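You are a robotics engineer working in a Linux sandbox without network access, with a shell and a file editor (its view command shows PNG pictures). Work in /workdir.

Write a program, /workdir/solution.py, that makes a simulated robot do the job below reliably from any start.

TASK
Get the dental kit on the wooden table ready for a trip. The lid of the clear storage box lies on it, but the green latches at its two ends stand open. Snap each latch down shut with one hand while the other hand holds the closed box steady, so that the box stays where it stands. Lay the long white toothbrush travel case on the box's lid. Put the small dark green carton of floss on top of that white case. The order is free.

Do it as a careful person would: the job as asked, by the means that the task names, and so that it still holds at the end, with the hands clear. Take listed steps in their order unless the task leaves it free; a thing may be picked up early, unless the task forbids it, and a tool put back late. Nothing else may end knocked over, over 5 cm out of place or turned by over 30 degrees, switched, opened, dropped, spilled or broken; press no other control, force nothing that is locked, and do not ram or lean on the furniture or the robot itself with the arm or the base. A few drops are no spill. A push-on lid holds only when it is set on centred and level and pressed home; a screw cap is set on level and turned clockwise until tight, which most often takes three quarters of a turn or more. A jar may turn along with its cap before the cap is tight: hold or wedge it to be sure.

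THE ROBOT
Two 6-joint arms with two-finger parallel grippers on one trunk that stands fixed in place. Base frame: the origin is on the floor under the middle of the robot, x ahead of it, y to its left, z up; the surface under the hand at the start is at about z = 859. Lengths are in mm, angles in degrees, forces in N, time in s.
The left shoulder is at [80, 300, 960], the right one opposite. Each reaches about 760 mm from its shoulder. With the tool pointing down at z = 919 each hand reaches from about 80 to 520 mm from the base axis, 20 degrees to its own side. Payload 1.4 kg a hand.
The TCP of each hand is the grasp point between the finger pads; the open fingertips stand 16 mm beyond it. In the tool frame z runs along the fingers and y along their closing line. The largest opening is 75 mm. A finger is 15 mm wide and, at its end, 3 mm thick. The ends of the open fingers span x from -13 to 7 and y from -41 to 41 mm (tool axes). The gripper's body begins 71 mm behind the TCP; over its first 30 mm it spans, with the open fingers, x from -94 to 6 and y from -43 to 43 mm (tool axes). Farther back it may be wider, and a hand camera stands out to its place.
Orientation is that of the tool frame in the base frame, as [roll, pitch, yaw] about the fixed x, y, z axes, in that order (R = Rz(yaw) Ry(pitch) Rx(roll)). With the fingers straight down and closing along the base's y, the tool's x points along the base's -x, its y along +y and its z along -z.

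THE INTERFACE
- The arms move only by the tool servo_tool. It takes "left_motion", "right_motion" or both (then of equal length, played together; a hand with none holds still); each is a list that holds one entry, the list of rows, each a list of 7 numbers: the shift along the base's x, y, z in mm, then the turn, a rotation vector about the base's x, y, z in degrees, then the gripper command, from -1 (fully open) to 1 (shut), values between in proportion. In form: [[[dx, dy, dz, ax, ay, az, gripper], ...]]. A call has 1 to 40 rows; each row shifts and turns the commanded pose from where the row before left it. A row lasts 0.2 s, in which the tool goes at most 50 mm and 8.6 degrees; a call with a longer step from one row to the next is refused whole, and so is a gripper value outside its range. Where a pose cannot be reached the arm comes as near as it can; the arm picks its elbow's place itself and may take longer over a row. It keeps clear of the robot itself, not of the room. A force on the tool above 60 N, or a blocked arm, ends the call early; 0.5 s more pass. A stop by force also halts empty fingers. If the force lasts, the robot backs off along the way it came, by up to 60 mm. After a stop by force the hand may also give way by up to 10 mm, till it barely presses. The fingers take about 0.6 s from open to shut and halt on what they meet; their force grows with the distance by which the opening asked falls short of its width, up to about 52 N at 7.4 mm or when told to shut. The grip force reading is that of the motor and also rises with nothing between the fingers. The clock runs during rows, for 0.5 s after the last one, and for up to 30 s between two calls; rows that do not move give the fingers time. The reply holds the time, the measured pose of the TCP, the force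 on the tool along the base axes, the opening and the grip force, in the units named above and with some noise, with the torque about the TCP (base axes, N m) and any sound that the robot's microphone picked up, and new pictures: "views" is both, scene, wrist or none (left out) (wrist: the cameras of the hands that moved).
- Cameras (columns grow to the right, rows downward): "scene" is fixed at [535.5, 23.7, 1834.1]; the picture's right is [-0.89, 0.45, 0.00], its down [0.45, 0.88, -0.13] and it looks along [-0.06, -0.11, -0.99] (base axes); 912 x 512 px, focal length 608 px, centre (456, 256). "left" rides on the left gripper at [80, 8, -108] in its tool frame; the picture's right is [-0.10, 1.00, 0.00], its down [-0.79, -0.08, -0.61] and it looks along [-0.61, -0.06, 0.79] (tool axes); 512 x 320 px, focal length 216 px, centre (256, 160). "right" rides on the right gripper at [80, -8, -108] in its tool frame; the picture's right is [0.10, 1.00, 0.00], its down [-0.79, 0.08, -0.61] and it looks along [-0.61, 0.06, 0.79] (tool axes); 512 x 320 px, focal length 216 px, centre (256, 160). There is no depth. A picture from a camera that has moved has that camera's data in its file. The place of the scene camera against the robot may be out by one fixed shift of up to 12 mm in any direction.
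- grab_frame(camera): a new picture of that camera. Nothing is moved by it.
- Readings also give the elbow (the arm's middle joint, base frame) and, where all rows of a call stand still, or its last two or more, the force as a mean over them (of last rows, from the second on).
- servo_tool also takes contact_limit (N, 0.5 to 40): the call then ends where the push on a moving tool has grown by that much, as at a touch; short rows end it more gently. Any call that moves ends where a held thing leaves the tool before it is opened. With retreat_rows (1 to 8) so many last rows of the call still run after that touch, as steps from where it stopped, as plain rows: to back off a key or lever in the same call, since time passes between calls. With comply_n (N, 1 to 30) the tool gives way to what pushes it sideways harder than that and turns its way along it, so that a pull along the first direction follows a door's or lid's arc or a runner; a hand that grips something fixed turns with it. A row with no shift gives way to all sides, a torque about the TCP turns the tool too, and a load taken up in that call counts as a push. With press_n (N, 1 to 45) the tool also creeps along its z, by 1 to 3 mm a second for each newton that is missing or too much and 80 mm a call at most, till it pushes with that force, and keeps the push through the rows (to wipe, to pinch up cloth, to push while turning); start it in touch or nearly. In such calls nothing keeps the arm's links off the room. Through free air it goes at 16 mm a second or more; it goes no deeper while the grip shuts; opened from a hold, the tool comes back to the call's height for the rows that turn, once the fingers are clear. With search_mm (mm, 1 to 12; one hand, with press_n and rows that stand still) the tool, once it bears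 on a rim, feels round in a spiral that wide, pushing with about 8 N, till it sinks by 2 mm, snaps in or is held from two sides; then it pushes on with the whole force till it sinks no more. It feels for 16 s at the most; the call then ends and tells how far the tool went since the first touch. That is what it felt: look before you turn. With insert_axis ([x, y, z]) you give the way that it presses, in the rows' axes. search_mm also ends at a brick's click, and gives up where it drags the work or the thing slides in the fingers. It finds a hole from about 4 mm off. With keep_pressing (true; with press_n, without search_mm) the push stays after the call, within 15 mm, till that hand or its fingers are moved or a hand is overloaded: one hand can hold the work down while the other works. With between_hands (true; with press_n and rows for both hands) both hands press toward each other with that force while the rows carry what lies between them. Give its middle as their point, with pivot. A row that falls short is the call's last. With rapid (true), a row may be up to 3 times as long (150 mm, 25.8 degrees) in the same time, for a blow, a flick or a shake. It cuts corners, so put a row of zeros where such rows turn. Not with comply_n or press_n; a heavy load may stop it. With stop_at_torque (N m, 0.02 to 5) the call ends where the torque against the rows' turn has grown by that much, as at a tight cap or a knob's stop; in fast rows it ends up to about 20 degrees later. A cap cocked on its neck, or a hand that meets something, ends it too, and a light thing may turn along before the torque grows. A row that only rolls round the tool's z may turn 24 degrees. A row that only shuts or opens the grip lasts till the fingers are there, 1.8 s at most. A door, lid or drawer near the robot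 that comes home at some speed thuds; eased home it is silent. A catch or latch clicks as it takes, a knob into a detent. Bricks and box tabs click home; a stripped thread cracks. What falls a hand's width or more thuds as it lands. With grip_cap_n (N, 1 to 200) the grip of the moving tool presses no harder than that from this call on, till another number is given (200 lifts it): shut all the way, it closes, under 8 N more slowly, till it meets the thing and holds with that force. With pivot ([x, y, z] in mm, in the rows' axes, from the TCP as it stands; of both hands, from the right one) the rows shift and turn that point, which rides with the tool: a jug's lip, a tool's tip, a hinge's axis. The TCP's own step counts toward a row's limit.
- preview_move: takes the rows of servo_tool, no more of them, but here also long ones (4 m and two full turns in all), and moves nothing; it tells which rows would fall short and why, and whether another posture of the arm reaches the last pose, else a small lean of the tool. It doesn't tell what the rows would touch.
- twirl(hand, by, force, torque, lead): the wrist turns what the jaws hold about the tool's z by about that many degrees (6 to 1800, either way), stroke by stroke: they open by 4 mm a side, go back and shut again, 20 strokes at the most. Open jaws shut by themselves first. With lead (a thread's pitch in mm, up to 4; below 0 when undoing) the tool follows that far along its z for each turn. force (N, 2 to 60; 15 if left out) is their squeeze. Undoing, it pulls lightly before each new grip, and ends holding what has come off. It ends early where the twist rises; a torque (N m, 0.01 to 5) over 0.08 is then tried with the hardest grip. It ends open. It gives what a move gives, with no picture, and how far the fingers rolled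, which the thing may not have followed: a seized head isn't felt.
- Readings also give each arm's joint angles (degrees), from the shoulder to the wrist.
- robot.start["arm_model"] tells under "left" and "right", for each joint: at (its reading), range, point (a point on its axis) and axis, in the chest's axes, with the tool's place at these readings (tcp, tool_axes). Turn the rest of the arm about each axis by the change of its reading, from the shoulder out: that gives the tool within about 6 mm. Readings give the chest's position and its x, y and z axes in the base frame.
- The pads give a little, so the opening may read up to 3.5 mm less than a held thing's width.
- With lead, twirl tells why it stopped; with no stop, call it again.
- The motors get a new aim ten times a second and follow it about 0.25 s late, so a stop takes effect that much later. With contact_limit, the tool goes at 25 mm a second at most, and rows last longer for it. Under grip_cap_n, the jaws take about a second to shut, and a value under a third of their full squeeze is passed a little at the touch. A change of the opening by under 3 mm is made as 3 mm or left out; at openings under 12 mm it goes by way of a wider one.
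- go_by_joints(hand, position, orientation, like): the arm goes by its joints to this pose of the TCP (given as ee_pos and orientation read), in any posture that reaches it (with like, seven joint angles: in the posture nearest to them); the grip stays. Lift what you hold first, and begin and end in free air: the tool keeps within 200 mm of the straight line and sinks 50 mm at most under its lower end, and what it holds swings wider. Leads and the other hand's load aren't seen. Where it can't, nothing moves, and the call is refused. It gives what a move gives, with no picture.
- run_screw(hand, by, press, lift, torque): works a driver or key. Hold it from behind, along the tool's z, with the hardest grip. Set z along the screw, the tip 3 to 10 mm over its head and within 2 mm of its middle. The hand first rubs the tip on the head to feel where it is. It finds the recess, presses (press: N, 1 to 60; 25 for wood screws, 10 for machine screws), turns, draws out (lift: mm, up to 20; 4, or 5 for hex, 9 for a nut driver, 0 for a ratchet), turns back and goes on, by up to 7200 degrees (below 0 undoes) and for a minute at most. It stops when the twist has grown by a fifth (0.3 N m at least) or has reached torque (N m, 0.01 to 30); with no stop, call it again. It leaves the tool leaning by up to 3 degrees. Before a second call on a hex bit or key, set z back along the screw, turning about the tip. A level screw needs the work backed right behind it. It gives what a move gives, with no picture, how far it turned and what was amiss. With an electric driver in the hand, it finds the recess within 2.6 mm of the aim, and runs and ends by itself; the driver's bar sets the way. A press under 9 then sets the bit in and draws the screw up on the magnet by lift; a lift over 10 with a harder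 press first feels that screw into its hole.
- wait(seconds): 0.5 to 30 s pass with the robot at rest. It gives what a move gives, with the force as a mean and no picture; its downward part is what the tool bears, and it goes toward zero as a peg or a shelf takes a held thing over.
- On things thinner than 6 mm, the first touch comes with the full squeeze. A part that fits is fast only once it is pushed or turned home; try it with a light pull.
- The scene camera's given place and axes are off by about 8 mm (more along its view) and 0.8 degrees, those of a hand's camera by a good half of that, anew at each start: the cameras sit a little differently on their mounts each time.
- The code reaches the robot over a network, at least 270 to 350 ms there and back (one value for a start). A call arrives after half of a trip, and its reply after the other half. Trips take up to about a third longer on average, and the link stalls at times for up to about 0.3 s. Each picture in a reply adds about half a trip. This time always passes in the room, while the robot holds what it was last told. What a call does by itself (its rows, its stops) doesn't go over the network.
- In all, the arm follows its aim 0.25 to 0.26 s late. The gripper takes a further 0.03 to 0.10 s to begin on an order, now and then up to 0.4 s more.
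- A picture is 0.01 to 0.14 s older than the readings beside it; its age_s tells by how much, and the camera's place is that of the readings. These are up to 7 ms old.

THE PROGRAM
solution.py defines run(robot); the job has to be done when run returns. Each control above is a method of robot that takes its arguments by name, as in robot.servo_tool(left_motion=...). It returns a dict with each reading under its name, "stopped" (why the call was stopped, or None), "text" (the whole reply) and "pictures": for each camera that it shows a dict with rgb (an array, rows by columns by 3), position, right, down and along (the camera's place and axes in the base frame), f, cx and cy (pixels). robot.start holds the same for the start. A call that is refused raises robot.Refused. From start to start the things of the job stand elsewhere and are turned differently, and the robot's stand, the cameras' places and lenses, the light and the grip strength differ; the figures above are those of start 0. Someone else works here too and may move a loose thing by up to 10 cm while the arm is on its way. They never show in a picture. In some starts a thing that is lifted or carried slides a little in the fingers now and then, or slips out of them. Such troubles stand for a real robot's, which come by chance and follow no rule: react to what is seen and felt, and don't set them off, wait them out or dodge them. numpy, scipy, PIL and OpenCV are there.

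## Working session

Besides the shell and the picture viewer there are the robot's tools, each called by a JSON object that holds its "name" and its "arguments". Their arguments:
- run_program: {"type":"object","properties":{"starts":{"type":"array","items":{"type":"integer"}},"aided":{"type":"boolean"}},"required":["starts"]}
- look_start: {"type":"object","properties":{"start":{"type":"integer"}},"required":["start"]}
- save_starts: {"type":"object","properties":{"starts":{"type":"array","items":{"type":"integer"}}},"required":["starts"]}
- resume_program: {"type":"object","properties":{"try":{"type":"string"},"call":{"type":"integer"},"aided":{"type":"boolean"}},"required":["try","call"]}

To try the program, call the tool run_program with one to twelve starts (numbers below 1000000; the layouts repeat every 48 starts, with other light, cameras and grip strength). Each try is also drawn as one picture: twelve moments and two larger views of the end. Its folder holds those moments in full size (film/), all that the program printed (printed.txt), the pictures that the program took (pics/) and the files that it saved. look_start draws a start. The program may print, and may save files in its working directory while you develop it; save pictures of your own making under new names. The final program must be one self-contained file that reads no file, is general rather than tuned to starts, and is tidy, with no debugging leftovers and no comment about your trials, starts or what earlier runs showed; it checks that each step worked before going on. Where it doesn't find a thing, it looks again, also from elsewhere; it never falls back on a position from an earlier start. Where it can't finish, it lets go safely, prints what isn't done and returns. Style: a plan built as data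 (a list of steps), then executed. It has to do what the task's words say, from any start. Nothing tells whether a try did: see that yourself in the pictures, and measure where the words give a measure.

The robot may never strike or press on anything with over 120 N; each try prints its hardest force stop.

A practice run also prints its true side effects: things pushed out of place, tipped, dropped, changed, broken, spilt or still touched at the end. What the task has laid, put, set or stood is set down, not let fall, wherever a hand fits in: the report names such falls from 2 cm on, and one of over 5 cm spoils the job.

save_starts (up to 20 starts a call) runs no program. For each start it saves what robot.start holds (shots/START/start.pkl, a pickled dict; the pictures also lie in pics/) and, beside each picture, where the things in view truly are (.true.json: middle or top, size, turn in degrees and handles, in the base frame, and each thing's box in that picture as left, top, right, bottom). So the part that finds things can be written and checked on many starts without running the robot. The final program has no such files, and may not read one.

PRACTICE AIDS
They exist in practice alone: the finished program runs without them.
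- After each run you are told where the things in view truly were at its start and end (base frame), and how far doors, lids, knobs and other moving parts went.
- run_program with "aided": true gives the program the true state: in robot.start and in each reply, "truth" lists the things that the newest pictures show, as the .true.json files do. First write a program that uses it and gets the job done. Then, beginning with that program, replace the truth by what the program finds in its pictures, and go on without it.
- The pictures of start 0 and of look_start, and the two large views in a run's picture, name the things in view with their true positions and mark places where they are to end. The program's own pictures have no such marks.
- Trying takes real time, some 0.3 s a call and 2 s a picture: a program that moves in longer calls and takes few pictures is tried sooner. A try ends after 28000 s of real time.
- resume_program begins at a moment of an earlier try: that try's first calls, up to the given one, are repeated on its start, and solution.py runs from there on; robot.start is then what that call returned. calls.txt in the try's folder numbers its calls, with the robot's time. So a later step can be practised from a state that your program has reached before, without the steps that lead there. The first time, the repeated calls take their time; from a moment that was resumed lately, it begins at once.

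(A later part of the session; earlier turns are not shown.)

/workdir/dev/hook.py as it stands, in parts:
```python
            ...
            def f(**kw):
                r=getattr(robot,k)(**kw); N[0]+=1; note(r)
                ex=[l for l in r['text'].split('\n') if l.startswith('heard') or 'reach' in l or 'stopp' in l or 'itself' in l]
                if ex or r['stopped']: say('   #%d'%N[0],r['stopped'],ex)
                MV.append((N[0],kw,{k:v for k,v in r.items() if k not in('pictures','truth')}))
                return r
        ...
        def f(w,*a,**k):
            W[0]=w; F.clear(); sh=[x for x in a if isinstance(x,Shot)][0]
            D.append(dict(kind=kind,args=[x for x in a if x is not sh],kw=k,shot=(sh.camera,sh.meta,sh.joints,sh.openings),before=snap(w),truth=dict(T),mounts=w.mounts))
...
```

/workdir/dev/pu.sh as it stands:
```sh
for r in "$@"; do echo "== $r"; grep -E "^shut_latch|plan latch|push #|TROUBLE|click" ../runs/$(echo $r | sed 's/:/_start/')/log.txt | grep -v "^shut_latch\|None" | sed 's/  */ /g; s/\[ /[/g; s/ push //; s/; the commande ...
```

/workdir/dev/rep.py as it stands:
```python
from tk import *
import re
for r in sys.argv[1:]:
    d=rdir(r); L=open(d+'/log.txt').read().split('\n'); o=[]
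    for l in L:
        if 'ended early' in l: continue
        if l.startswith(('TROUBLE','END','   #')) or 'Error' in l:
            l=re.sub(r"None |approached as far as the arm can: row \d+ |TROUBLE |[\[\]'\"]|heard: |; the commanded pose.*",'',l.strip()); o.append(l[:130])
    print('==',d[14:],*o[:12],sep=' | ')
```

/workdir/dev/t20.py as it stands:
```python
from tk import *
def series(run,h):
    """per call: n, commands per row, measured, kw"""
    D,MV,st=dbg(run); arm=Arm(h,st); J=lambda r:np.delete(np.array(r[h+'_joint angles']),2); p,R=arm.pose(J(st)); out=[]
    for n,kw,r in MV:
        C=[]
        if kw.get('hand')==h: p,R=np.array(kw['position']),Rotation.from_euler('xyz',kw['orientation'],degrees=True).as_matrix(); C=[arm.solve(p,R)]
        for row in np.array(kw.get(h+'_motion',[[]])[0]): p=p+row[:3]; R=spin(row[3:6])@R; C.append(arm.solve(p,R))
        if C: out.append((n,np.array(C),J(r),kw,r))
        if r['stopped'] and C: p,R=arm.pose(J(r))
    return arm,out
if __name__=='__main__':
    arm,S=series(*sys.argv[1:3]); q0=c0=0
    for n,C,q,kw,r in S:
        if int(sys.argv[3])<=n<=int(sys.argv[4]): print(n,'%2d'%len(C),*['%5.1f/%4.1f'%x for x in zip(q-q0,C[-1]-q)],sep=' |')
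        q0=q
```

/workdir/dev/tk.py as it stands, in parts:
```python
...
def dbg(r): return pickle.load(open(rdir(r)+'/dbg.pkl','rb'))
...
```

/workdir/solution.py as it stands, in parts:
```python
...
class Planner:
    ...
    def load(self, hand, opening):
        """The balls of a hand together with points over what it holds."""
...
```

{"name": "run_program", "arguments": {"starts": [102,105,153,150,124,125,126,127], "aided": true}}

```text
start 102: the program ran to its end; ended at 278 s after 111 calls; force stops 0; side effects: none; picture: runs/056_start102/film.png
truly, at the start (base frame, mm): clear storage box middle [572.0, -86.0, 886.0], turned 139.0 degrees; clear box front latch middle [669.0, 17.0, 933.0], turned to 90.0 degrees (shut 0.0, open 90.0); clear box back latch middle [483.0, -197.0, 933.0], turned to 90.0 degrees (shut 0.0, open 90.0); toothbrush travel case middle [619.0, -279.0, 867.0], turned -86.0 degrees; clear box lid middle [572.0, -86.0, 927.0], turned 139.0 degrees; mint floss pack middle [497.0, 195.0, 860.0], turned 161.0 degrees; floss picks box middle [546.0, -117.0, 870.0], turned 139.0 degrees; toothbrush middle [587.0, -115.0, 893.0], turned 139.0 degrees; throat lozenges pack middle [640.0, 149.0, 871.0], turned -177.0 degrees; cotton scarf middle [665.0, 504.0, 851.0], its own corners [[398.0, 744.0, 852.0], [431.0, 248.0, 853.0], [930.0, 268.0, 852.0], [897.0, 764.0, 852.0]], 100% lying open; whitening strips box middle [607.0, -24.0, 870.0], turned 139.0 degrees; guest towel middle [723.0, -544.0, 851.0], its own corners [[458.0, -401.0, 852.0], [467.0, -692.0, 854.0], [969.0, -679.0, 852.0], [960.0, -388.0, 852.0]], 100% lying open; battery tester button middle [840.0, -250.0, 871.0], slid to -0.0 (shut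 0.0, open 2.0)
truly, at the end (base frame, mm): clear storage box middle [571.0, -86.0, 886.0], turned 140.0 degrees; clear box front latch middle [660.0, 13.0, 914.0], turned to -0.0 degrees (shut 0.0, open 90.0); clear box back latch middle [489.0, -191.0, 914.0], turned to -0.0 degrees (shut 0.0, open 90.0); toothbrush travel case middle [546.0, -82.0, 948.0], turned -48.0 degrees; clear box lid middle [571.0, -86.0, 927.0], turned 140.0 degrees; mint floss pack middle [535.0, -98.0, 974.0], turned 143.0 degrees; floss picks box middle [545.0, -117.0, 870.0], turned 140.0 degrees; toothbrush middle [586.0, -114.0, 893.0], turned 140.0 degrees
truly, parts that move: clear box front latch turns from 0 (shut) to 90 (open) degrees: 90 at the start, -0 to 90 on the way, -0 at the end; clear box back latch turns from 0 (shut) to 90 (open) degrees: 90 at the start, -0 to 90 on the way, -0 at the end; battery tester button slides from 0 (shut) to 2 (open) mm: -0 at the start, -0 to -0 on the way, -0 at the end

start 105: the program ran to its end; ended at 386 s after 153 calls; force stops 0; side effects: none; picture: runs/056_start105/film.png
truly, at the start (base frame, mm): clear storage box middle [516.0, 36.0, 892.0], turned -123.0 degrees; clear box front latch middle [400.0, 117.0, 939.0], turned to 90.0 degrees (shut 0.0, open 90.0); clear box back latch middle [638.0, -36.0, 939.0], turned to 90.0 degrees (shut 0.0, open 90.0); toothbrush travel case middle [494.0, -182.0, 873.0], turned 72.0 degrees; clear box lid middle [516.0, 36.0, 932.0], turned -123.0 degrees; mint floss pack middle [579.0, 294.0, 866.0], turned 3.0 degrees; throat lozenges pack middle [564.0, 248.0, 877.0], turned 179.0 degrees; whitening strips box middle [449.0, 61.0, 876.0],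 turned -123.0 degrees; guest towel middle [593.0, -449.0, 857.0], its own corners [[340.0, -286.0, 857.0], [327.0, -577.0, 860.0], [829.0, -603.0, 857.0], [842.0, -311.0, 858.0]], 100% lying open; toothbrush middle [542.0, 55.0, 899.0], turned -123.0 degrees; floss picks box middle [549.0, 14.0, 876.0], turned -123.0 degrees; rechargeable battery middle [732.0, 155.0, 867.0], turned -95.0 degrees; cotton scarf middle [617.0, 600.0, 857.0], its own corners [[369.0, 860.0, 857.0], [364.0, 363.0, 859.0], [863.0, 345.0, 857.0], [868.0, 842.0, 858.0]], 100% lying open; rechargeable battery middle [731.0, 124.0, 867.0], turned -91.0 degrees; rechargeable battery middle [730.0, 93.0, 867.0], turned -87.0 degrees; battery dish middle [730.0, 77.0, 866.0], turned -91.0 degrees
truly, at the end (base frame, mm): clear storage box middle [504.0, 36.0, 892.0], turned -127.0 degrees; clear box front latch middle [401.0, 120.0, 920.0], turned to -0.0 degrees (shut 0.0, open 90.0); clear box back latch middle [613.0, -40.0, 920.0], turned to -0.0 degrees (shut 0.0, open 90.0); toothbrush travel case middle [506.0, 36.0, 955.0], turned 76.0 degrees; clear box lid middle [504.0, 36.0, 932.0], turned -127.0 degrees; mint floss pack middle [502.0, 39.0, 981.0], turned -14.0 degrees; throat lozenges pack middle [564.0, 248.0, 877.0], turned 179.0 degrees; guest towel middle [593.0, -449.0, 857.0], its own corners [[340.0, -286.0, 857.0], [327.0, -577.0, 860.0], [829.0, -603.0, 857.0], [842.0, -311.0, 858.0]], 100% lying open; whitening strips box middle [439.0, 66.0, 876.0], turned -127.0 degrees; cotton scarf middle [617.0, 600.0, 857.0], its own corners [[369.0, 860.0, 857.0], [364.0, 363.0, 859.0], [863.0, 345.0, 857.0], [868.0, 842.0, 858.0]], 100% lying open
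truly, parts that move: clear box front latch turns from 0 (shut) to 90 (open) degrees: 90 at the start, -0 to 90 on the way, -0 at the end; clear box back latch turns from 0 (shut) to 90 (open) degrees: 90 at the start, -0 to 90 on the way, -0 at the end; battery tester button slides from 0 (shut) to 2 (open) mm: -0 at the start, -0 to -0 on the way, -0 at the end; left sliding door slides from 0 (shut) to 500 (open) mm: 500 at the start, 500 to 500 on the way, 500 at the end

start 153: the program ran to its end; ended at 245 s after 98 calls; force stops 0; side effects: none; picture: runs/056_start153/film.png
truly, at the start (base frame, mm): clear storage box middle [516.0, 36.0, 892.0], turned -123.0 degrees; clear box front latch middle [400.0, 117.0, 939.0], turned to 90.0 degrees (shut 0.0, open 90.0); clear box back latch middle [638.0, -36.0, 939.0], turned to 90.0 degrees (shut 0.0, open 90.0); toothbrush travel case middle [494.0, -182.0, 873.0], turned 72.0 degrees; clear box lid middle [516.0, 36.0, 932.0], turned -123.0 degrees; mint floss pack middle [579.0, 294.0, 866.0], turned 3.0 degrees; throat lozenges pack middle [564.0, 248.0, 877.0], turned 179.0 degrees; whitening strips box middle [449.0, 61.0, 876.0], turned -123.0 degrees; guest towel middle [593.0, -449.0, 857.0], its own corners [[340.0, -286.0, 857.0], [327.0, -577.0, 860.0], [829.0, -603.0, 857.0], [842.0, -311.0, 858.0]], 100% lying open; toothbrush middle [542.0, 55.0, 899.0], turned -123.0 degrees; floss picks box middle [549.0, 14.0, 876.0], turned -123.0 degrees; battery tester button middle [733.0, -165.0, 877.0], slid to -0.0 (shut 0.0, open 2.0); rechargeable battery middle [732.0, 155.0, 867.0], turned -95.0 degrees; cotton scarf middle [617.0, 600.0, 857.0], its own corners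 [[369.0, 860.0, 857.0], [364.0, 363.0, 859.0], [863.0, 345.0, 857.0], [868.0, 842.0, 858.0]], 100% lying open; rechargeable battery middle [731.0, 124.0, 867.0], turned -91.0 degrees; battery tester middle [750.0, -153.0, 868.0], turned -99.0 degrees
truly, at the end (base frame, mm): clear storage box middle [504.0, 37.0, 892.0], turned -127.0 degrees; clear box front latch middle [401.0, 122.0, 920.0], turned to -0.0 degrees (shut 0.0, open 90.0); clear box back latch middle [613.0, -40.0, 920.0], turned to -0.0 degrees (shut 0.0, open 90.0); toothbrush travel case middle [508.0, 38.0, 955.0], turned 73.0 degrees; clear box lid middle [504.0, 37.0, 932.0], turned -127.0 degrees; mint floss pack middle [506.0, 38.0, 981.0], turned -9.0 degrees; throat lozenges pack middle [564.0, 248.0, 877.0], turned 179.0 degrees; guest towel middle [593.0, -449.0, 857.0], its own corners [[340.0, -286.0, 857.0], [327.0, -577.0, 860.0], [829.0, -603.0, 857.0], [842.0, -311.0, 858.0]], 100% lying open; whitening strips box middle [440.0, 67.0, 876.0], turned -127.0 degrees; cotton scarf middle [617.0, 600.0, 857.0], its own corners [[369.0, 860.0, 857.0], [364.0, 363.0, 859.0], [863.0, 345.0, 857.0], [868.0, 842.0, 858.0]], 100% lying open
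truly, parts that move: clear box front latch turns from 0 (shut) to 90 (open) degrees: 90 at the start, -0 to 90 on the way, -0 at the end; clear box back latch turns from 0 (shut) to 90 (open) degrees: 90 at the start, -0 to 90 on the way, -0 at the end; battery tester button slides from 0 (shut) to 2 (open) mm: -0 at the start, -0 to -0 on the way, -0 at the end

start 150: the program ran to its end; ended at 290 s after 114 calls; force stops 0; side effects: none; picture: runs/056_start150/film.png
truly, at the start (base frame, mm): clear storage box middle [572.0, -86.0, 886.0], turned 139.0 degrees; clear box front latch middle [669.0, 17.0, 933.0], turned to 90.0 degrees (shut 0.0, open 90.0); clear box back latch middle [483.0, -197.0, 933.0], turned to 90.0 degrees (shut 0.0, open 90.0); toothbrush travel case middle [619.0, -279.0, 867.0], turned -86.0 degrees; clear box lid middle [572.0, -86.0, 927.0], turned 139.0 degrees; mint floss pack middle [497.0, 195.0, 860.0], turned 161.0 degrees; floss picks box middle [546.0, -117.0, 870.0], turned 139.0 degrees; toothbrush middle [587.0, -115.0, 893.0], turned 139.0 degrees; throat lozenges pack middle [640.0, 149.0, 871.0], turned -177.0 degrees; cotton scarf middle [665.0, 504.0, 851.0], its own corners [[398.0, 744.0, 852.0], [431.0, 248.0, 853.0], [930.0, 268.0, 852.0], [897.0, 764.0, 852.0]], 100% lying open; whitening strips box middle [607.0, -24.0, 870.0], turned 139.0 degrees; guest towel middle [723.0, -544.0, 851.0], its own corners [[458.0, -401.0, 852.0], [467.0, -692.0, 854.0], [969.0, -679.0, 852.0], [960.0, -388.0, 852.0]], 100% lying open; battery tester button middle [840.0, -250.0, 871.0], slid to -0.0 (shut 0.0, open 2.0)
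truly, at the end (base frame, mm): clear storage box middle [570.0, -86.0, 886.0], turned 141.0 degrees; clear box front latch middle [658.0, 14.0, 914.0], turned to -0.0 degrees (shut 0.0, open 90.0); clear box back latch middle [489.0, -192.0, 914.0], turned to -0.0 degrees (shut 0.0, open 90.0); toothbrush travel case middle [550.0, -85.0, 948.0], turned -46.0 degrees; clear box lid middle [570.0, -86.0, 927.0], turned 141.0 degrees; mint floss pack middle [539.0, -95.0, 974.0], turned 144.0 degrees; floss picks box middle [544.0, -117.0, 870.0], turned 141.0 degrees; toothbrush middle [585.0, -114.0, 893.0], turned 141.0 degrees
truly, parts that move: clear box front latch turns from 0 (shut) to 90 (open) degrees: 90 at the start, -0 to 90 on the way, -0 at the end; clear box back latch turns from 0 (shut) to 90 (open) degrees: 90 at the start, -0 to 90 on the way, -0 at the end; battery tester button slides from 0 (shut) to 2 (open) mm: -0 at the start, -0 to -0 on the way, -0 at the end

start 124: the program ran to its end; ended at 302 s after 130 calls; force stops 0; side effects: none; picture: runs/056_start124/film.png
truly, at the start (base frame, mm): clear storage box middle [538.0, 1.0, 901.0], turned 141.0 degrees; clear box front latch middle [631.0, 109.0, 948.0], turned to 90.0 degrees (shut 0.0, open 90.0); clear box back latch middle [454.0, -112.0, 948.0], turned to 90.0 degrees (shut 0.0, open 90.0); toothbrush travel case middle [470.0, -253.0, 882.0], turned 77.0 degrees; clear box lid middle [538.0, 1.0, 941.0], turned 141.0 degrees; mint floss pack middle [467.0, 225.0, 875.0], turned -67.0 degrees; throat lozenges pack middle [539.0, 245.0, 887.0], turned 177.0 degrees; whitening strips box middle [570.0, 65.0, 885.0], turned 141.0 degrees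; floss picks box middle [513.0, -30.0, 885.0], turned 141.0 degrees; guest towel middle [592.0, -498.0, 866.0], its own corners [[343.0, -328.0, 866.0], [323.0, -619.0, 869.0], [823.0, -658.0, 866.0], [844.0, -367.0, 867.0]], 100% lying open; cotton scarf middle [642.0, 550.0, 866.0], its own corners [[401.0, 816.0, 866.0], [383.0, 320.0, 868.0], [882.0, 289.0, 866.0], [899.0, 785.0, 867.0]], 100% lying open; toothbrush middle [554.0, -27.0, 908.0], turned 141.0 degrees; rechargeable battery middle [746.0, 102.0, 876.0], turned -97.0 degrees; rechargeable battery middle [744.0, 71.0, 876.0], turned -93.0 degrees; rechargeable battery middle [743.0, 40.0, 876.0], turned -89.0 degrees; battery tester button middle [739.0, -217.0, 886.0], slid to -0.0 (shut 0.0, open 2.0)
truly, at the end (base frame, mm): clear storage box middle [540.0, 3.0, 901.0], turned 141.0 degrees; clear box front latch middle [627.0, 104.0, 929.0], turned to -0.0 degrees (shut 0.0, open 90.0); clear box back latch middle [461.0, -104.0, 929.0], turned to -0.0 degrees (shut 0.0, open 90.0); toothbrush travel case middle [533.0, 5.0, 963.0], turned 138.0 degrees; clear box lid middle [540.0, 3.0, 941.0], turned 141.0 degrees; mint floss pack middle [533.0, 5.0, 988.0], turned 9.0 degrees; throat lozenges pack middle [539.0, 245.0, 887.0], turned 177.0 degrees; guest towel middle [592.0, -498.0, 866.0], its own corners [[343.0, -328.0, 866.0], [323.0, -619.0, 869.0], [823.0, -658.0, 866.0], [844.0, -367.0, 867.0]], 100% lying open; cotton scarf middle [642.0, 550.0, 866.0], its own corners [[401.0, 816.0, 866.0], [383.0, 320.0, 868.0], [882.0, 289.0, 866.0], [899.0, 785.0, 867.0]], 100% lying open
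truly, parts that move: clear box front latch turns from 0 (shut) to 90 (open) degrees: 90 at the start, -0 to 90 on the way, -0 at the end; clear box back latch turns from 0 (shut) to 90 (open) degrees: 90 at the start, -0 to 90 on the way, -0 at the end; battery tester button slides from 0 (shut) to 2 (open) mm: -0 at the start, -0 to -0 on the way, -0 at the end

start 125: the program ran to its end; ended at 274 s after 115 calls; force stops 0; side effects: none; picture: runs/056_start125/film.png
truly, at the start (base frame, mm): clear storage box middle [499.0, 37.0, 887.0], turned 155.0 degrees; clear box front latch middle [563.0, 164.0, 934.0], turned to 90.0 degrees (shut 0.0, open 90.0); clear box back latch middle [444.0, -93.0, 934.0], turned to 90.0 degrees (shut 0.0, open 90.0); toothbrush travel case middle [518.0, -208.0, 868.0], turned 123.0 degrees; clear box lid middle [499.0, 37.0, 927.0], turned 155.0 degrees; mint floss pack middle [417.0, 272.0, 861.0], turned -154.0 degrees; throat lozenges pack middle [534.0, 227.0, 873.0], turned -174.0 degrees; whitening strips box middle [515.0, 107.0, 871.0], turned 155.0 degrees; guest towel middle [655.0, -433.0, 852.0], its own corners [[382.0, -306.0, 852.0], [409.0, -596.0, 855.0], [910.0, -553.0, 852.0], [882.0, -263.0, 853.0]], 100% lying open; floss picks box middle [482.0, 1.0, 871.0], turned 155.0 degrees; toothbrush middle [521.0, 14.0, 894.0], turned 155.0 degrees; cotton scarf middle [535.0, 610.0, 852.0], its own corners [[253.0, 833.0, 852.0], [317.0, 340.0, 854.0], [814.0, 391.0, 852.0], [750.0, 883.0, 853.0]], 100% lying open; battery tester button middle [755.0, -132.0, 872.0], slid to -0.0 (shut 0.0, open 2.0); battery tester middle [770.0, -118.0, 863.0], turned -92.0 degrees; rechargeable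 battery middle [710.0, 184.0, 862.0], turned -88.0 degrees; rechargeable battery middle [713.0, 153.0, 862.0], turned -84.0 degrees
truly, at the end (base frame, mm): clear storage box middle [499.0, 37.0, 887.0], turned 155.0 degrees; clear box front latch middle [559.0, 155.0, 915.0], turned to -0.0 degrees (shut 0.0, open 90.0); clear box back latch middle [448.0, -86.0, 915.0], turned to -0.0 degrees (shut 0.0, open 90.0); toothbrush travel case middle [506.0, 36.0, 950.0], turned 152.0 degrees; clear box lid middle [499.0, 37.0, 927.0], turned 155.0 degrees; mint floss pack middle [505.0, 36.0, 976.0], turned 103.0 degrees; throat lozenges pack middle [534.0, 227.0, 873.0], turned -174.0 degrees; cotton scarf middle [535.0, 610.0, 852.0], its own corners [[253.0, 833.0, 852.0], [317.0, 340.0, 854.0], [814.0, 391.0, 852.0], [750.0, 883.0, 853.0]], 100% lying open; whitening strips box middle [514.0, 106.0, 871.0], turned 155.0 degrees; guest towel middle [655.0, -433.0, 852.0], its own corners [[382.0, -306.0, 852.0], [409.0, -596.0, 855.0], [910.0, -553.0, 852.0], [882.0, -263.0, 853.0]], 100% lying open
truly, parts that move: clear box front latch turns from 0 (shut) to 90 (open) degrees: 90 at the start, -0 to 90 on the way, -0 at the end; clear box back latch turns from 0 (shut) to 90 (open) degrees: 90 at the start, 0 to 90 on the way, -0 at the end; battery tester button slides from 0 (shut) to 2 (open) mm: -0 at the start, -0 to -0 on the way, -0 at the end

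start 126: the program ran to its end; ended at 340 s after 141 calls; force stops 0; side effects: green pack broken; picture: runs/056_start126/film.png
truly, at the start (base frame, mm): clear storage box middle [490.0, 71.0, 900.0], turned -129.0 degrees; clear box front latch middle [382.0, 163.0, 947.0], turned to 90.0 degrees (shut 0.0, open 90.0); clear box back latch middle [603.0, -13.0, 947.0], turned to 90.0 degrees (shut 0.0, open 90.0); toothbrush travel case middle [601.0, -187.0, 881.0], turned -117.0 degrees; clear box lid middle [490.0, 71.0, 940.0], turned -129.0 degrees; mint floss pack middle [507.0, 263.0, 874.0], turned 146.0 degrees; whitening strips box middle [426.0, 103.0, 884.0], turned -129.0 degrees; toothbrush middle [518.0, 87.0, 907.0], turned -129.0 degrees; guest towel middle [618.0, -470.0, 865.0], its own corners [[367.0, -303.0, 865.0], [350.0, -594.0, 868.0], [851.0, -628.0, 865.0], [868.0, -337.0, 866.0]], 100% lying open; floss picks box middle [521.0, 46.0, 884.0], turned -129.0 degrees; throat lozenges pack middle [698.0, 266.0, 886.0], turned 178.0 degrees; cotton scarf middle [659.0, 578.0, 865.0], its own corners [[415.0, 842.0, 865.0], [402.0, 346.0, 867.0], [901.0, 319.0, 865.0], [914.0, 815.0, 866.0]], 100% lying open; battery tester middle [779.0, -177.0, 876.0], turned -100.0 degrees; rechargeable battery middle [766.0, 131.0, 875.0], turned -96.0 degrees; rechargeable battery middle [765.0, 100.0, 875.0], turned -92.0 degrees; rechargeable battery middle [764.0, 69.0, 875.0], turned -88.0 degrees
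truly, at the end (base frame, mm): clear storage box middle [492.0, 73.0, 900.0], turned -129.0 degrees; clear box front latch middle [391.0, 161.0, 928.0], turned to -0.0 degrees (shut 0.0, open 90.0); clear box back latch middle [598.0, -7.0, 928.0], turned to -0.0 degrees (shut 0.0, open 90.0); toothbrush travel case middle [487.0, 74.0, 963.0], turned -98.0 degrees; clear box lid middle [492.0, 73.0, 940.0], turned -129.0 degrees; mint floss pack middle [485.0, 72.0, 989.0], turned 171.0 degrees; whitening strips box middle [428.0, 105.0, 884.0], turned -129.0 degrees; guest towel middle [618.0, -470.0, 865.0], its own corners [[367.0, -303.0, 865.0], [350.0, -594.0, 868.0], [851.0, -628.0, 865.0], [868.0, -337.0, 866.0]], 100% lying open; toothbrush middle [520.0, 89.0, 907.0], turned -129.0 degrees
truly, parts that move: clear box front latch turns from 0 (shut) to 90 (open) degrees: 90 at the start, 0 to 90 on the way, -0 at the end; clear box back latch turns from 0 (shut) to 90 (open) degrees: 90 at the start, -0 to 90 on the way, -0 at the end; battery tester button slides from 0 (shut) to 2 (open) mm: -0 at the start, -0 to -0 on the way, -0 at the end

start 127: the program ran to its end; ended at 280 s after 113 calls; force stops 0; side effects: none; picture: runs/056_start127/film.png
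truly, at the start (base frame, mm): clear storage box middle [496.0, 56.0, 900.0], turned -150.0 degrees; clear box front latch middle [428.0, 180.0, 947.0], turned to 90.0 degrees (shut 0.0, open 90.0); clear box back latch middle [572.0, -64.0, 947.0], turned to 90.0 degrees (shut 0.0, open 90.0); toothbrush travel case middle [466.0, -208.0, 882.0], turned -104.0 degrees; clear box lid middle [496.0, 56.0, 941.0], turned -150.0 degrees; mint floss pack middle [426.0, 284.0, 874.0], turned 91.0 degrees; throat lozenges pack middle [480.0, 281.0, 884.0], turned -176.0 degrees; whitening strips box middle [447.0, 109.0, 884.0], turned -150.0 degrees; guest towel middle [636.0, -448.0, 865.0], its own corners [[369.0, -310.0, 866.0], [384.0, -601.0, 868.0], [885.0, -580.0, 866.0], [871.0, -288.0, 866.0]], 100% lying open; toothbrush middle [528.0, 61.0, 907.0], turned -150.0 degrees; floss picks box middle [516.0, 21.0, 884.0], turned -150.0 degrees; battery tester button middle [749.0, -153.0, 885.0], slid to -0.0 (shut 0.0, open 2.0); cotton scarf middle [561.0, 598.0, 865.0], its own corners [[290.0, 834.0, 866.0], [332.0, 339.0, 867.0], [830.0, 367.0, 866.0], [789.0, 862.0, 866.0]], 100% lying open; battery tester middle [765.0, -139.0, 876.0], turned -94.0 degrees; rechargeable battery middle [718.0, 165.0, 876.0], turned -90.0 degrees; rechargeable battery middle [720.0, 135.0, 876.0], turned -86.0 degrees
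truly, at the end (base frame, mm): clear storage box middle [496.0, 55.0, 900.0], turned -150.0 degrees; clear box front latch middle [433.0, 173.0, 928.0], turned to -0.0 degrees (shut 0.0, open 90.0); clear box back latch middle [568.0, -57.0, 928.0], turned to -0.0 degrees (shut 0.0, open 90.0); toothbrush travel case middle [494.0, 52.0, 963.0], turned 1.0 degrees; clear box lid middle [496.0, 55.0, 941.0], turned -150.0 degrees; mint floss pack middle [495.0, 57.0, 989.0], turned 84.0 degrees; throat lozenges pack middle [480.0, 281.0, 884.0], turned -176.0 degrees; whitening strips box middle [448.0, 108.0, 884.0], turned -150.0 degrees; cotton scarf middle [561.0, 598.0, 865.0], its own corners [[290.0, 834.0, 866.0], [332.0, 339.0, 867.0], [830.0, 367.0, 866.0], [789.0, 862.0, 866.0]], 100% lying open; guest towel middle [636.0, -448.0, 865.0], its own corners [[369.0, -310.0, 866.0], [384.0, -601.0, 868.0], [885.0, -580.0, 866.0], [871.0, -288.0, 866.0]], 100% lying open
truly, parts that move: clear box front latch turns from 0 (shut) to 90 (open) degrees: 90 at the start, -0 to 90 on the way, -0 at the end; clear box back latch turns from 0 (shut) to 90 (open) degrees: 90 at the start, -0 to 90 on the way, -0 at the end; battery tester button slides from 0 (shut) to 2 (open) mm: -0 at the start, -0 to -0 on the way, -0 at the end
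```

```bash
cd /workdir/dev && python3 rep.py 056:{102,105,153,150,124,125,126,127}; for r in 102 105 153 150 124 125 127; do echo -n "$r:"; awk '/put \(.floss/{f=1} f' ../runs/056_start$r/log.txt | grep "width\|TROUBLE\|fingers" | sed 's/fingers/f/; s/width/w/; s/#.*//' | tr -s ' ' | tr '\n' ';' | cut -c1-500; echo; done; awk '/put \(.floss/{f=1} f' ../runs/056_start126/log.txt | grep -v plan | head -60 | sed 's/\(ca\|te\|lo\|bo\|fi\)[ !][0-9]*\/[0-9/]* //g' | cut -c1-150; sh pu.sh 056:105 056:153
```

```text
== | 056_start102 | #33 click | #56 click | END #111 cpu 37
== | 056_start105 | #31 click | #52 click | #92 stopped in row 16 (left hand): the held thing left the tool | END #153 cpu 68
== | 056_start153 | #32 click | #52 click | END #98 cpu 36
== | 056_start150 | #33 click | #54 click | END #114 cpu 36
== | 056_start124 | #32 click | #55 click | the case does not stay in one place #76 | END #130 cpu 47
== | 056_start125 | #32 click | #53 click | END #115 cpu 36
== | 056_start126 | #33 click | #55 click | #96 stopped in row 4 (left hand): the held thing left the tool | END #141 cpu 57
== | 056_start127 | #32 click | #53 click | END #113 cpu 39
102: f 35.6 35.4 0.1; f 29.5 29.4 0.1; f 34.1 34.5 0.0; f 28.6 28.5 0.1; f 32.6 32.4 0.1; f 26.5 27.6 5.3; w 27.6 5.3 ; w 27.6 5.6 ; w 27.6 5.7 ; w 27.6 5.2 ; w 27.6 5.6 ; f 49.6 49.5 0.1;

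105: f 0 48.3 5.3; w 48.3 5.3 ; w 48.3 5.9 ;TROUBLE a move ended early (stopped in row 16 (left hand): the held thing left the tool; the commanded pose is now the measured one) ; f 22.0 21.9 0.0; f 36.8 36.9 0.0; f 31.0 30.9 0.1; f 35.3 35.1 0.1; f 29.2 29.7 3.5; f 33.8 33.6 0.0; f 27.7 29.4 8.7; w 29.4 8.7 ; w 29.4 8.9 ; w 29.4 8.7 ; w 29.4 8.7 ; w 29.4 9.8 ; f 51.4 51.3 0.1;

153: f 0 47.7 4.7; w 47.7 4.7 ; w 47.7 4.6 ; w 47.7 4.6 ; w 47.7 4.2 ; w 47.7 4.9 ; f 69.7 69.9 0.1;

150: f 35.4 35.5 0.0; f 29.6 29.4 0.1; f 33.9 34.6 0.0; f 27.7 27.8 1.7; f 32.4 32.6 0.1; f 26.7 27.5 4.2; f 30.9 30.4 0.0; f 24.5 26.9 15.0; w 26.9 15.0 ; w 26.9 13.8 ; w 26.9 14.4 ; w 26.9 13.5 ; w 26.9 13.8 ; f 48.9 48.6 0.1;

124: f 35.9 35.4 0.1; f 29.5 29.4 0.1; f 34.4 34.5 0.0; f 28.6 28.5 0.9; f 32.9 32.7 0.1; f 26.8 28.1 7.3; w 28.1 7.3 ; w 28.1 7.0 ; w 28.1 7.6 ; w 28.1 7.2 ; w 28.1 7.0 ; f 50.1 49.9 0.2;

125: f 36.2 36.6 0.1; f 30.7 30.7 0.1; f 34.7 34.8 0.1; f 28.9 28.9 0.8; f 33.2 32.6 0.1; f 27.7 28.1 3.6; f 31.7 31.4 0.2; f 25.5 27.4 15.8; w 27.4 15.8 ; w 27.4 16.2 ; w 27.4 15.8 ; w 27.4 16.1 ; w 27.4 16.1 ; f 49.4 49.2 0.2;

127: f 51.9 52.2 0.1; f 46.3 45.9 0.1; f 50.4 50.0 0.1; f 44.1 44.0 1.5; f 48.9 49.2 0.1; f 43.3 44.0 4.4; f 47.4 47.7 0.1; f 41.8 43.3 8.2; w 43.3 8.2 ; w 43.3 8.4 ; w 43.3 9.0 ; w 43.3 8.1 ; w 43.3 8.6 ; f 65.3 65.1 0.1;

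put ('floss', 'case') #80 cpu 25
   28 observe #83 left [['floss']] [-0.3  3.1  0.8] fl 100/79/0 fl 100/79/0 fl!41/76/1 fl!39/70/1 
   go left #86 err [1.4 0.5 0.6] F [ 6.6 -0.2  1.2]
   29 observe #87 left [['floss']] [ 0.9 -1.  -1. ] fl 98/82/0 fl 98/82/0 fl!46/73/0 fl!41/64/0 
   go left #89 err [-1.1 -0.8 -1.1] F [-5.3 -0.6 -1.4]
   30 observe #90 left [['floss']] [ 0.   0.1 -0.5] fl 100/73/1 fl 100/73/0 fl!50/62/0 fl!39/49/0 
   fingers 36.1 36.4 0.0
   fingers 30.5 30.4 0.1
   fingers 34.6 34.3 0.0
   fingers 28.4 28.7 1.9
   fingers 33.1 32.5 0.1
   #96 stopped in row 4 (left hand): the held thing left the tool; the commanded pose is now the measured one ['heard: crack', 'stopped in row 4 (left
TROUBLE a move ended early (stopped in row 4 (left hand): the held thing left the tool; the commanded pose is now the measured one) #96
make_safe () #96 cpu 34
   go left #99 err [-0.5  0.5 -1.4] F [ 2.6 -0.1 -0.3]
put ('floss', 'case') #100 cpu 34
search ('floss', 'case') #100 cpu 34
   31 observe #101 scene [{'case', 'lozenges', 'box', 'floss', 'tester'}]  fl!39/63/0 fl!45/66/1 
   32 find #101 scene ['floss']  fl 77/86/0 fl 84/79/0 True
   33 observe #104 left [['floss']] [-0.3  0.6  1.5] fl!38/75/3 fl!38/75/3 fl!39/74/3 fl!39/74/3 fl!38/74/3 fl!54/73/0 fl 66/67/0 fl!50/68/0 
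   34 observe #107 left [['floss']] [-0.2 -1.2 -0.8] fl 62/68/0 fl 62/68/0 fl 62/68/0 fl 62/68/0 fl 62/68/0 fl 62/67/0 fl!54/73/0 fl!54/69/0 
   go left #109 err [ 1.1 -0.9 -0.6] F [ 6.5  0.4 -0.7]
   35 observe #110 left [['floss']] [-0.3  6.5 -0. ] fl!30/67/7 fl!30/67/7 fl!16/65/2 fl!29/67/6 fl!29/67/7 fl 64/70/0 fl!52/73/1 fl!57/52/3 
   go left #113 err [ 1.2 -0.   1.6] F [-5.9 -0.4 -1.2]
   36 observe #114 left [['floss']] [ 1.1 -1.6 -1.1] fl 62/63/1 fl 61/63/1 fl 62/63/1 fl 68/63/1 fl 64/63/1 fl!55/65/1 fl!57/53/1 fl!45/43/2 
   fingers 35.3 35.0 0.1
   fingers 29.1 29.0 0.0
   fingers 33.8 33.9 0.1
   fingers 28.0 28.0 0.2
   fingers 32.3 31.8 0.1
   fingers 26.9 26.9 0.0
   fingers 30.8 30.8 0.1
   fingers 24.9 24.8 0.0
   fingers 29.3 29.0 0.0
   fingers 23.1 23.4 3.0
   fingers 27.8 27.3 0.0
   fingers 22.4 23.4 4.7
   width 23.4 4.7 #126
   go left #127 err [-1.7 -0.  -2. ] F [-1.1 -0.8 -2. ]
   width 23.4 4.4 #127
   37 observe #128 scene [['case']]  
   width 23.4 3.9 #129
   38 observe #130 left [['floss']] [-2.1 -4.3 -1.7] fl 74/68/2 fl 74/69/1 
   go left #133 err [ 0.5 -0.3 -3.7] F [ 3.9 -2.4  1. ]
   39 observe #134 left [['floss']] [-0.7 -1.7 -0.2] fl 71/69/0 fl 71/69/0 fl 71/69/0 fl 71/69/0 fl 71/69/0 fl 74/69/0 
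   width 23.4 4.1 #134
   go left #135 err [ 1.5 -0.3  4.9] F [ 4.1 -2.1  3.3]
   width 23.4 4.1 #135
release ('left', 'floss', 'case') #135 cpu 55
   fingers 45.4 45.1 0.2
   go left #137 err [0.5 0.8 3.5] F [-2.   2.6 -3.9]
search ('floss', 'case') #137 cpu 55
   40 observe #139 scene [{'case', 'lozenges', 'box', 'floss', 'tester'}]  fl 84/68/1 fl 86/67/0 
withdraw () #139 cpu 55
search ('box', 'case', 'floss') #139 cpu 55
   41 observe #140 scene [{'case', 'lozenges', 'box', 'floss', 'tester'}]  fl 86/68/0 fl 86/68/0 
   42 find #141 scene ['box']  True
END #141 cpu 57
== 056:105
 plan latch A left right 0 [-31.5 -33.3 87.8 0.9] [35.5 -0.7 -47.2 -16. -103.7]
#30 [1.6 8.2 -27.1] [0 4 0] [-20.1 -99.2 -7.3] [-2 2 24]
#31 [2.9 4.8 -28. ] [-2 1 -4] [-19.8 -98.3 -5.1] [2 -1 26]
 plan latch B right left 0 [54.9 -23.6 -41.2 9.3] [-5.1 -17.7 81.8 9.5 -172.6]
#51 [9. 5.5 -30.9] [0 8 1] [8.6 -181. -8.4] [-1 0 29]
#52 [10. 2. -32.3] [-4 12 2] [8.4 -181.9 -8.2] [1 -2 26]
TROUBLE a move ended early (stopped in row 16 (left hand): the held thing left the tool
== 056:153
 plan latch A left right 0 [-31.4 -33. 88.6 1. ] [34.8 -0.9 -46.3 -17.1 -103.2]
#30 [3.4 7.1 -27.7] [-1 4 0] [-21.4 -101.1 -6.7] [-1 1 24]
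#31 [2.6 5.5 -27.7] [1 1 -1] [-20.8 -100.6 -6.9] [-4 2 23]
#32 [3.5 2.2 -29.5] [0 -1 -4] [-21.4 -101.3 -7.4] [-4 3 24]
 plan latch B right left 0 [55.2 -23.2 -41.2 8.3] [-5.7 -17.6 81.7 8.7 -171.9]
#51 [9.8 -2.5 -34.7] [4 1 1] [9.7 -184.2 -8.2] [1 -2 29]
#52 [10.3 -8.4 -37.2] [6 -1 1] [9.4 -186.4 -8.6] [-1 -2 31]
```

```bash
cd /workdir/dev && python3 - <<'E'
from tk import *
D,MV,S=dbg('056:126')
for n,kw,r in MV:
    if 91<=n<=98: print(n,r['t'],{k:(round((1-v[0][0][6])*37.5,2),len(v[0]),float(abs(np.array(v[0])[:,:6]).max())) if 'motion' in k else v for k,v in kw.items()},r['left_gripper_width'],r['left_grasp_force'],r['left_ee_pos'],r['left_force'])
E
for d in ../runs/04[6-9]* ../runs/05[0-4]*; do echo "== $d $(wc -l < $d/printed.txt) $(grep -c -i 'left the\|STOP' $d/printed.txt)"; done; ls ../runs/051*; grep -i "stop\|left the" ../runs/05[0-2]*/printed.txt | cut -c1-330 | head -24
```

```text
91 232.7 {'left_motion': (36.09, 4, 0.0)} 36.4 0.0 [501.9, 266.1, 881.8] [-1.9, 0.2, 0.0]
92 234.5 {'left_motion': (30.53, 4, 0.0)} 30.4 0.1 [501.9, 265.6, 881.8] [-1.4, 0.0, -0.1]
93 236.3 {'left_motion': (34.59, 4, 0.0)} 34.3 0.0 [502.0, 265.2, 881.7] [-2.0, 0.1, 0.5]
94 238.1 {'left_motion': (28.43, 4, 0.0)} 28.7 1.9 [502.0, 265.6, 881.7] [-1.4, 0.1, 0.0]
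95 239.9 {'left_motion': (33.09, 4, 0.0)} 32.5 0.1 [502.0, 265.3, 881.7] [-1.7, 0.4, -0.5]
96 241.4 {'left_motion': (27.63, 4, 0.0)} 28.0 0.1 [502.0, 265.5, 881.8] [-0.4, 0.6, 0.5]
97 242.4 {'hand': 'left', 'position': [501.5392947294841, 265.5285962623399, 881.6335989609903], 'like': [1.6, 31.9, 0.0, 86.1, 44.0, 74.6, -31.3], 'orientation': [-176.55102968708812, 23.28165805121415, 145.3572027488375]} 28.0 0.0 [502.3, 265.9, 881.7] [4.2, 0.4, 1.0]
98 244.2 {'left_motion': (27.63, 5, 0.0), 'right_motion': (73.4, 5, 1.1781217334714142)} 28.0 0.1 [502.2, 265.8, 881.5] [2.7, 0.0, 0.4]
== ../runs/046_start120 2 0
== ../runs/047_start120 6 0
== ../runs/048_start120 8 0
== ../runs/049_start120 11 0
== ../runs/050_start120 3 0
== ../runs/051_start120 0 0
== ../runs/052_start120 0 0
== ../runs/053_start120 0 0
== ../runs/054_start120 0 0
calls.txt
film
film.png
g.pkl
pics
printed.txt
solution.py
```

```bash
cd /workdir/dev && for r in 050 051 052 053 054; do echo "-- $r"; awk '/^def run\(robot\)/{n++} n>=2' ../runs/${r}*/solution.py | tail -22 | cut -c1-200 | grep -v "^ *#" | tail -16; ls ../runs/${r}*/*.pkl; done 2>&1 | head -90
```

```text
-- 050
ls: cannot access '../runs/050*/*.pkl': No such file or directory
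-- 051
../runs/051_start120/g.pkl
-- 052
../runs/052_start120/g.pkl
-- 053
ls: cannot access '../runs/053*/*.pkl': No such file or directory
-- 054
ls: cannot access '../runs/054*/*.pkl': No such file or directory
```

```bash
cd /workdir/dev && cat x4.py | tail -14 | cut -c1-260; tail -14 ../runs/051*/solution.py | cut -c1-220; tail -14 ../runs/052*/solution.py | cut -c1-220; cat t64.py | head -20; python3 -c "
import pickle
for r in('051','052'):
    g=pickle.load(open('../runs/%s_start120/g.pkl'%r,'rb')); print(len(g),g[:3])"; cut -c1-700 ../runs/053*/printed.txt | head -4
```

```text
def _init(b,robot):
    w=b.world=World.__new__(World); st,cmd,b.aim,w.mean,w.covariance,w.at,w.mounts,th=pickle.loads(%r)
    b.robot,b.clicked=robot,False; w.arms=b.arms={h:Arm(h,st) for h in HANDS}; w.things={k:Thing(**v) for k,v in th.items()}
    b.read(dict(robot.start,pictures={})); b.adrift=set(); b.command={h:np.array(q) for h,q in cmd.items()}; b.lead={h:np.zeros(6) for h in HANDS}
Body.__init__=_init
def run(robot):
    np.set_printoptions(suppress=True,precision=1,linewidth=200)
    job=Job(robot); b,w,P=job.body,job.world,job.planner
    R=[robot.start]; rd=b.read; b.read=lambda r:(R.__setitem__(0,r),rd(r))[1]
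    def tip(h,j=None,f=0): o,M=b.arms[h].pose(b.joints[h] if j is None else j); return o+M@fingertip(f)
    S=lambda v:','.join('%%.0f'%%x for x in v); F=lambda h:-np.array(R[0].get(h+'_mean force',R[0][h+'_force']))
    def true(n='clear storage box'):
        b.shoot('scene'); t=R[0]['truth']; t=t.get('things',t) if isinstance(t,dict) else t; return np.array([[*x['centre'],x['yaw']] for x in t if x['name']==n][0])
'''%blob+textwrap.indent(open(body).read(),'    '))
def run(robot):
    s=[1]; rng=np.random.default_rng(1); L=[]
    def raw(w,n=1,move=0,**k):
        if move: s[0]*=-1
        r=robot.servo_tool(right_motion=[[[0,0,move*s[0],0,0,0,1-w/37.5]]*n],**k)
        return w,r['right_gripper_width'],r['right_grasp_force'],r['t'],r['stopped']
    W=raw(0,4,grip_cap_n=20)[1]+0.6
    raw(70,grip_cap_n=200)
    for i in range(330):
        kind=i%3; d=rng.uniform(0,4)
        a=raw(W+rng.uniform(12,22)); b=raw(W-d,(1,1,4)[kind],(0.3,0,0)[kind]); c=raw(W-d,3,0.1)
        L.append((kind,a,b,c))
        if 8<c[2]<25: W=0.7*W+0.3*(c[1]+0.5)
    pickle.dump(L,open('g.pkl','wb'))
import numpy as np, pickle
def run(robot):
    s=[1]; rng=np.random.default_rng(1); L=[]
    def raw(w,n=1,move=0,**k):
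        if move: s[0]*=-1
        r=robot.servo_tool(right_motion=[[[0,0,move*s[0]/n,0,0,0,1-w/37.5]]*n],**k)
        return w,r['right_gripper_width'],r['right_grasp_force'],r['t'],r['stopped']
    W=raw(0,4,grip_cap_n=20)[1]+0.6
    for i in range(260):
        n=1+i%4; cap=(4,1)[i//4%2]
        a=raw(W+rng.uniform(3,23),grip_cap_n=200); b=raw(0,n,0.6,grip_cap_n=cap); c=raw(0,1,0.6); d=raw(0,1)
        L.append((n,cap,a,b,c,d))
    pickle.dump(L,open('g.pkl','wb'))
import pickle,sys,glob,numpy as np,cv2
L=pickle.load(open('../runs/051_start120/g.pkl','rb'))
ok=[(i,b[1]+b[2]*0.02) for i,(k,a,b,c) in enumerate(L) if 8<b[2]<25 and b[1]-b[0]>1]
I,V=np.array(ok).T
im=np.full((700,1400,3),255,np.uint8)
rows=[]
for i,(k,a,b,c) in enumerate(L):
    W=np.median(V[np.argsort(abs(I-i))[:5]]); ask=b[0]; tg=round(ask)
    rows.append((W-ask,W-tg,b[1]-ask,b[2],c[2],a[1]%1,W,bool(b[4] or c[4]),k))
    col=(0,0,255) if b[2]>40 else (255,0,255) if abs(b[2]-7*max(b[1]-ask,0))>8 else (0,140,0)
    cv2.circle(im,(int(100+(W-ask)*140),int(600-min(b[2],28)*20)),3,col,-1)
    cv2.circle(im,(int(800+(W-ask)*140),int(600-(W-tg)*140)),3,col,-1)
for v in range(5):
    for o in(100,800): cv2.line(im,(o+v*140,0),(o+v*140,700),(200,200,200))
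cv2.imwrite('z.png',im)
for r in sorted(rows):
    if r[0]<1.25: print('%.2f %.1f %.1f F%.0f a%.1f W%.1f %s|'%(r[0],r[1],r[2],r[3],r[5],r[6],'S' if r[7] else ''),end=' ')
330 [(0, (72.90463696325935, 72.9, 0.1, 190.9, None), (49.35271350119897, 50.8, 15.3, 192.1, None), (49.35271350119897, 50.8, 15.3, 193.6, None)), (1, (72.85649447137243, 72.9, 0.1, 194.8, None), (50.793361549121464, 51.2, 3.0, 196.0, None), (50.793361549121464, 51.2, 3.0, 197.4, None)), (2, (67.60326448972575, 67.2, 0.1, 198.7, None), (50.122674191958055, 51.0, 4.8, 200.5, None), (50.122674191958055, 51.0, 4.9, 201.9, None))]
260 [(1, 4, (64.63643249400513, 64.9, 0.1, 189.9, None), (0, 51.0, 7.4, 191.7, None), (0, 51.0, 7.4, 192.7, None), (0, 51.0, 7.9, 193.8, None)), (2, 4, (73.40927392651871, 73.1, 0.1, 195.0, None), (0, 51.0, 6.6, 198.3, None), (0, 51.0, 6.8, 199.6, None), (0, 51.0, 7.3, 200.6, None)), (3, 4, (57.283192254392674, 56.9, 0.1, 201.9, None), (0, 51.0, 6.4, 203.7, None), (0, 51.0, 6.2, 204.7, None), (0, 51.0, 6.6, 205.9, None))]
1:51.0/8,7 3:50.4/16,16 1:50.6/10,10 2:50.6/6,7 1:50.6/10,9 1:50.6/6,7 2:50.6/9,10 1:50.6/7,7 2:50.6/9,10 1:50.6/10,9 2:50.6/10,10 1:50.6/6,7 1:50.6/9,10 2:50.6/10,10 2:50.4/16,16 1:50.6/7,6 1:50.6/10,10 1:50.6/7,6 1:50.6/10,9 1:50.6/9,10 2:50.6/10,10 1:50.6/10,10 1:50.6/7,7 2:50.8/5,5 3:50.4/16,16 2:50.4/10,10 2:50.4/10,9 1:50.6/7,7 1:50.6/10,9 2:50.6/6,6 1:50.6/6,6 1:50.4/8,8 2:50.2/10,9 2:50.4/10,10 2:50.4/10,10 2:50.6/7,6 1:50.4/9,9 2:50.4/9,9 2:50.6/15,15 1:50.6/9,9 2:50.6/9,8 2:50.6/9,10 2:50.6/9,9 1:50.6/10,10 2:50.6/10,9 1:50.8/7,6 1:50.8/6,6 2:50.6/9,9 1:50.6/9,9 2:50.6/10,10 
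```

```bash
cd /workdir/dev && cat > t79.py <<'E'
import pickle,numpy as np,cv2
L=pickle.load(open('../runs/051_start120/g.pkl','rb'))
ok=[(i,b[1]+b[2]*0.035) for i,(k,a,b,c) in enumerate(L) if 5<b[2]<25 and b[1]-b[0]>.5]
I,V=np.array(ok).T
im=np.full((640,1500,3),255,np.uint8)
for i,(k,a,b,c) in enumerate(L):
    W=np.median(V[np.argsort(abs(I-i))[:5]]); ask=b[0]
    lat=a[1]-round(a[1]-ask); cmd=W-b[2]/6.2
    bad=b[2]>40 or b[4] or c[4]
    if bad or abs(b[2]-c[2])>3: print(i,'k',k,'a %.1f(%.1f) ask %.2f res %+.2f W-ask %.2f W-lat %.2f'%(a[1],a[0],ask,ask-lat,W-ask,W-lat),b[1:3],c[1:3],'dt %.1f'%(b[3]-a[3]),(b[4] or '')[:17],'|',(c[4] or '')[:17])
    col=(0,0,255) if bad else [(0,140,0),(200,100,0),(0,0,0)][k]
    cv2.circle(im,(int(150+(W-lat)*130),int(600-min(b[2],28)*20)),3,col,-1)
    cv2.circle(im,(int(900+(W-ask)*130),int(600-min(b[2],28)*20)),3,col,-1)
for v in range(5):
    for o in(150,900): cv2.line(im,(o+v*130,0),(o+v*130,700),(200,200,200))
cv2.imwrite('z.png',im)
E
python3 t79.py
```

```text
9 k 0 a 65.7(65.9) ask 50.42 res -0.28 W-ask 0.80 W-lat 0.52 (50.4, 58.2) (50.4, 57.9) dt 2.1 stopped in row 1  | 
14 k 2 a 72.7(72.9) ask 50.52 res -0.18 W-ask 0.70 W-lat 0.52 (50.4, 58.4) (50.4, 57.8) dt 1.5 stopped in row 3  | 
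26 k 2 a 71.6(71.2) ask 50.44 res -0.16 W-ask 0.78 W-lat 0.62 (50.4, 58.0) (50.4, 58.1) dt 1.5 stopped in row 3  | 
33 k 0 a 69.5(69.5) ask 50.26 res -0.24 W-ask 0.96 W-lat 0.72 (50.4, 58.0) (50.4, 57.9) dt 1.5  | stopped in row 1 
55 k 1 a 63.6(63.8) ask 50.07 res +0.47 W-ask 1.15 W-lat 1.62 (50.4, 58.7) (50.4, 59.5) dt 2.0  | 
56 k 2 a 70.3(70.7) ask 50.07 res -0.23 W-ask 0.98 W-lat 0.74 (50.4, 58.8) (50.4, 59.4) dt 2.4  | 
77 k 2 a 70.8(70.4) ask 50.54 res -0.26 W-ask 0.51 W-lat 0.26 (50.4, 58.0) (50.4, 57.0) dt 2.1  | 
91 k 1 a 72.7(72.1) ask 50.21 res -0.49 W-ask 1.01 W-lat 0.52 (50.4, 58.5) (50.4, 59.4) dt 1.3  | stopped in row 1 
99 k 0 a 65.7(65.3) ask 50.56 res -0.14 W-ask 0.53 W-lat 0.39 (50.4, 57.9) (50.4, 57.3) dt 1.5  | 
112 k 1 a 69.9(70.3) ask 50.52 res -0.38 W-ask 0.54 W-lat 0.17 (50.4, 57.5) (50.4, 57.3) dt 1.4  | 
127 k 1 a 67.0(66.9) ask 50.44 res +0.44 W-ask 0.60 W-lat 1.04 (50.4, 58.9) (50.4, 58.0) dt 1.5 stopped in row 1  | 
129 k 0 a 67.4(67.2) ask 50.20 res -0.20 W-ask 0.84 W-lat 0.64 (50.4, 58.8) (50.4, 59.6) dt 1.2  | stopped in row 1 
145 k 1 a 63.6(63.3) ask 50.39 res -0.21 W-ask 0.64 W-lat 0.43 (50.4, 58.1) (50.4, 58.2) dt 1.4 stopped in row 1  | 
170 k 2 a 69.5(69.2) ask 50.23 res -0.27 W-ask 0.77 W-lat 0.51 (50.4, 58.7) (50.4, 57.8) dt 2.0 stopped in row 3  | 
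174 k 0 a 70.8(70.8) ask 50.17 res +0.37 W-ask 0.83 W-lat 1.21 (50.4, 60.2) (50.4, 59.7) dt 1.7 stopped in row 1  | 
177 k 0 a 67.6(67.9) ask 50.35 res -0.25 W-ask 0.65 W-lat 0.40 (50.4, 57.8) (50.4, 58.5) dt 1.5 stopped in row 1  | 
192 k 0 a 67.4(67.8) ask 50.22 res -0.18 W-ask 0.85 W-lat 0.67 (50.4, 58.5) (50.4, 58.1) dt 1.5 stopped in row 1  | 
251 k 2 a 70.8(70.5) ask 50.30 res -0.50 W-ask 0.71 W-lat 0.21 (50.2, 58.4) (50.2, 58.3) dt 1.7 stopped in row 3  | 
274 k 1 a 63.4(63.9) ask 50.01 res -0.39 W-ask 1.00 W-lat 0.62 (50.2, 59.5) (50.2, 60.0) dt 1.5  | 
302 k 2 a 64.5(64.5) ask 50.02 res -0.48 W-ask 0.84 W-lat 0.35 (50.2, 60.5) (50.2, 59.9) dt 1.7 stopped in row 4  | 
313 k 1 a 65.3(65.8) ask 50.14 res -0.16 W-ask 0.77 W-lat 0.61 (50.2, 57.9) (50.2, 58.0) dt 1.5 stopped in row 1  | 
315 k 0 a 68.5(68.9) ask 50.05 res -0.45 W-ask 0.86 W-lat 0.41 (50.2, 58.6) (50.2, 58.0) dt 1.6 stopped in row 1  | 
318 k 0 a 67.4(67.9) ask 50.08 res -0.32 W-ask 0.79 W-lat 0.48 (50.2, 58.4) (50.2, 57.8) dt 1.4 stopped in row 1  | 
326 k 2 a 64.3(64.0) ask 49.85 res -0.45 W-ask 1.09 W-lat 0.64 (50.2, 59.4) (50.2, 59.0) dt 2.7  | 
```

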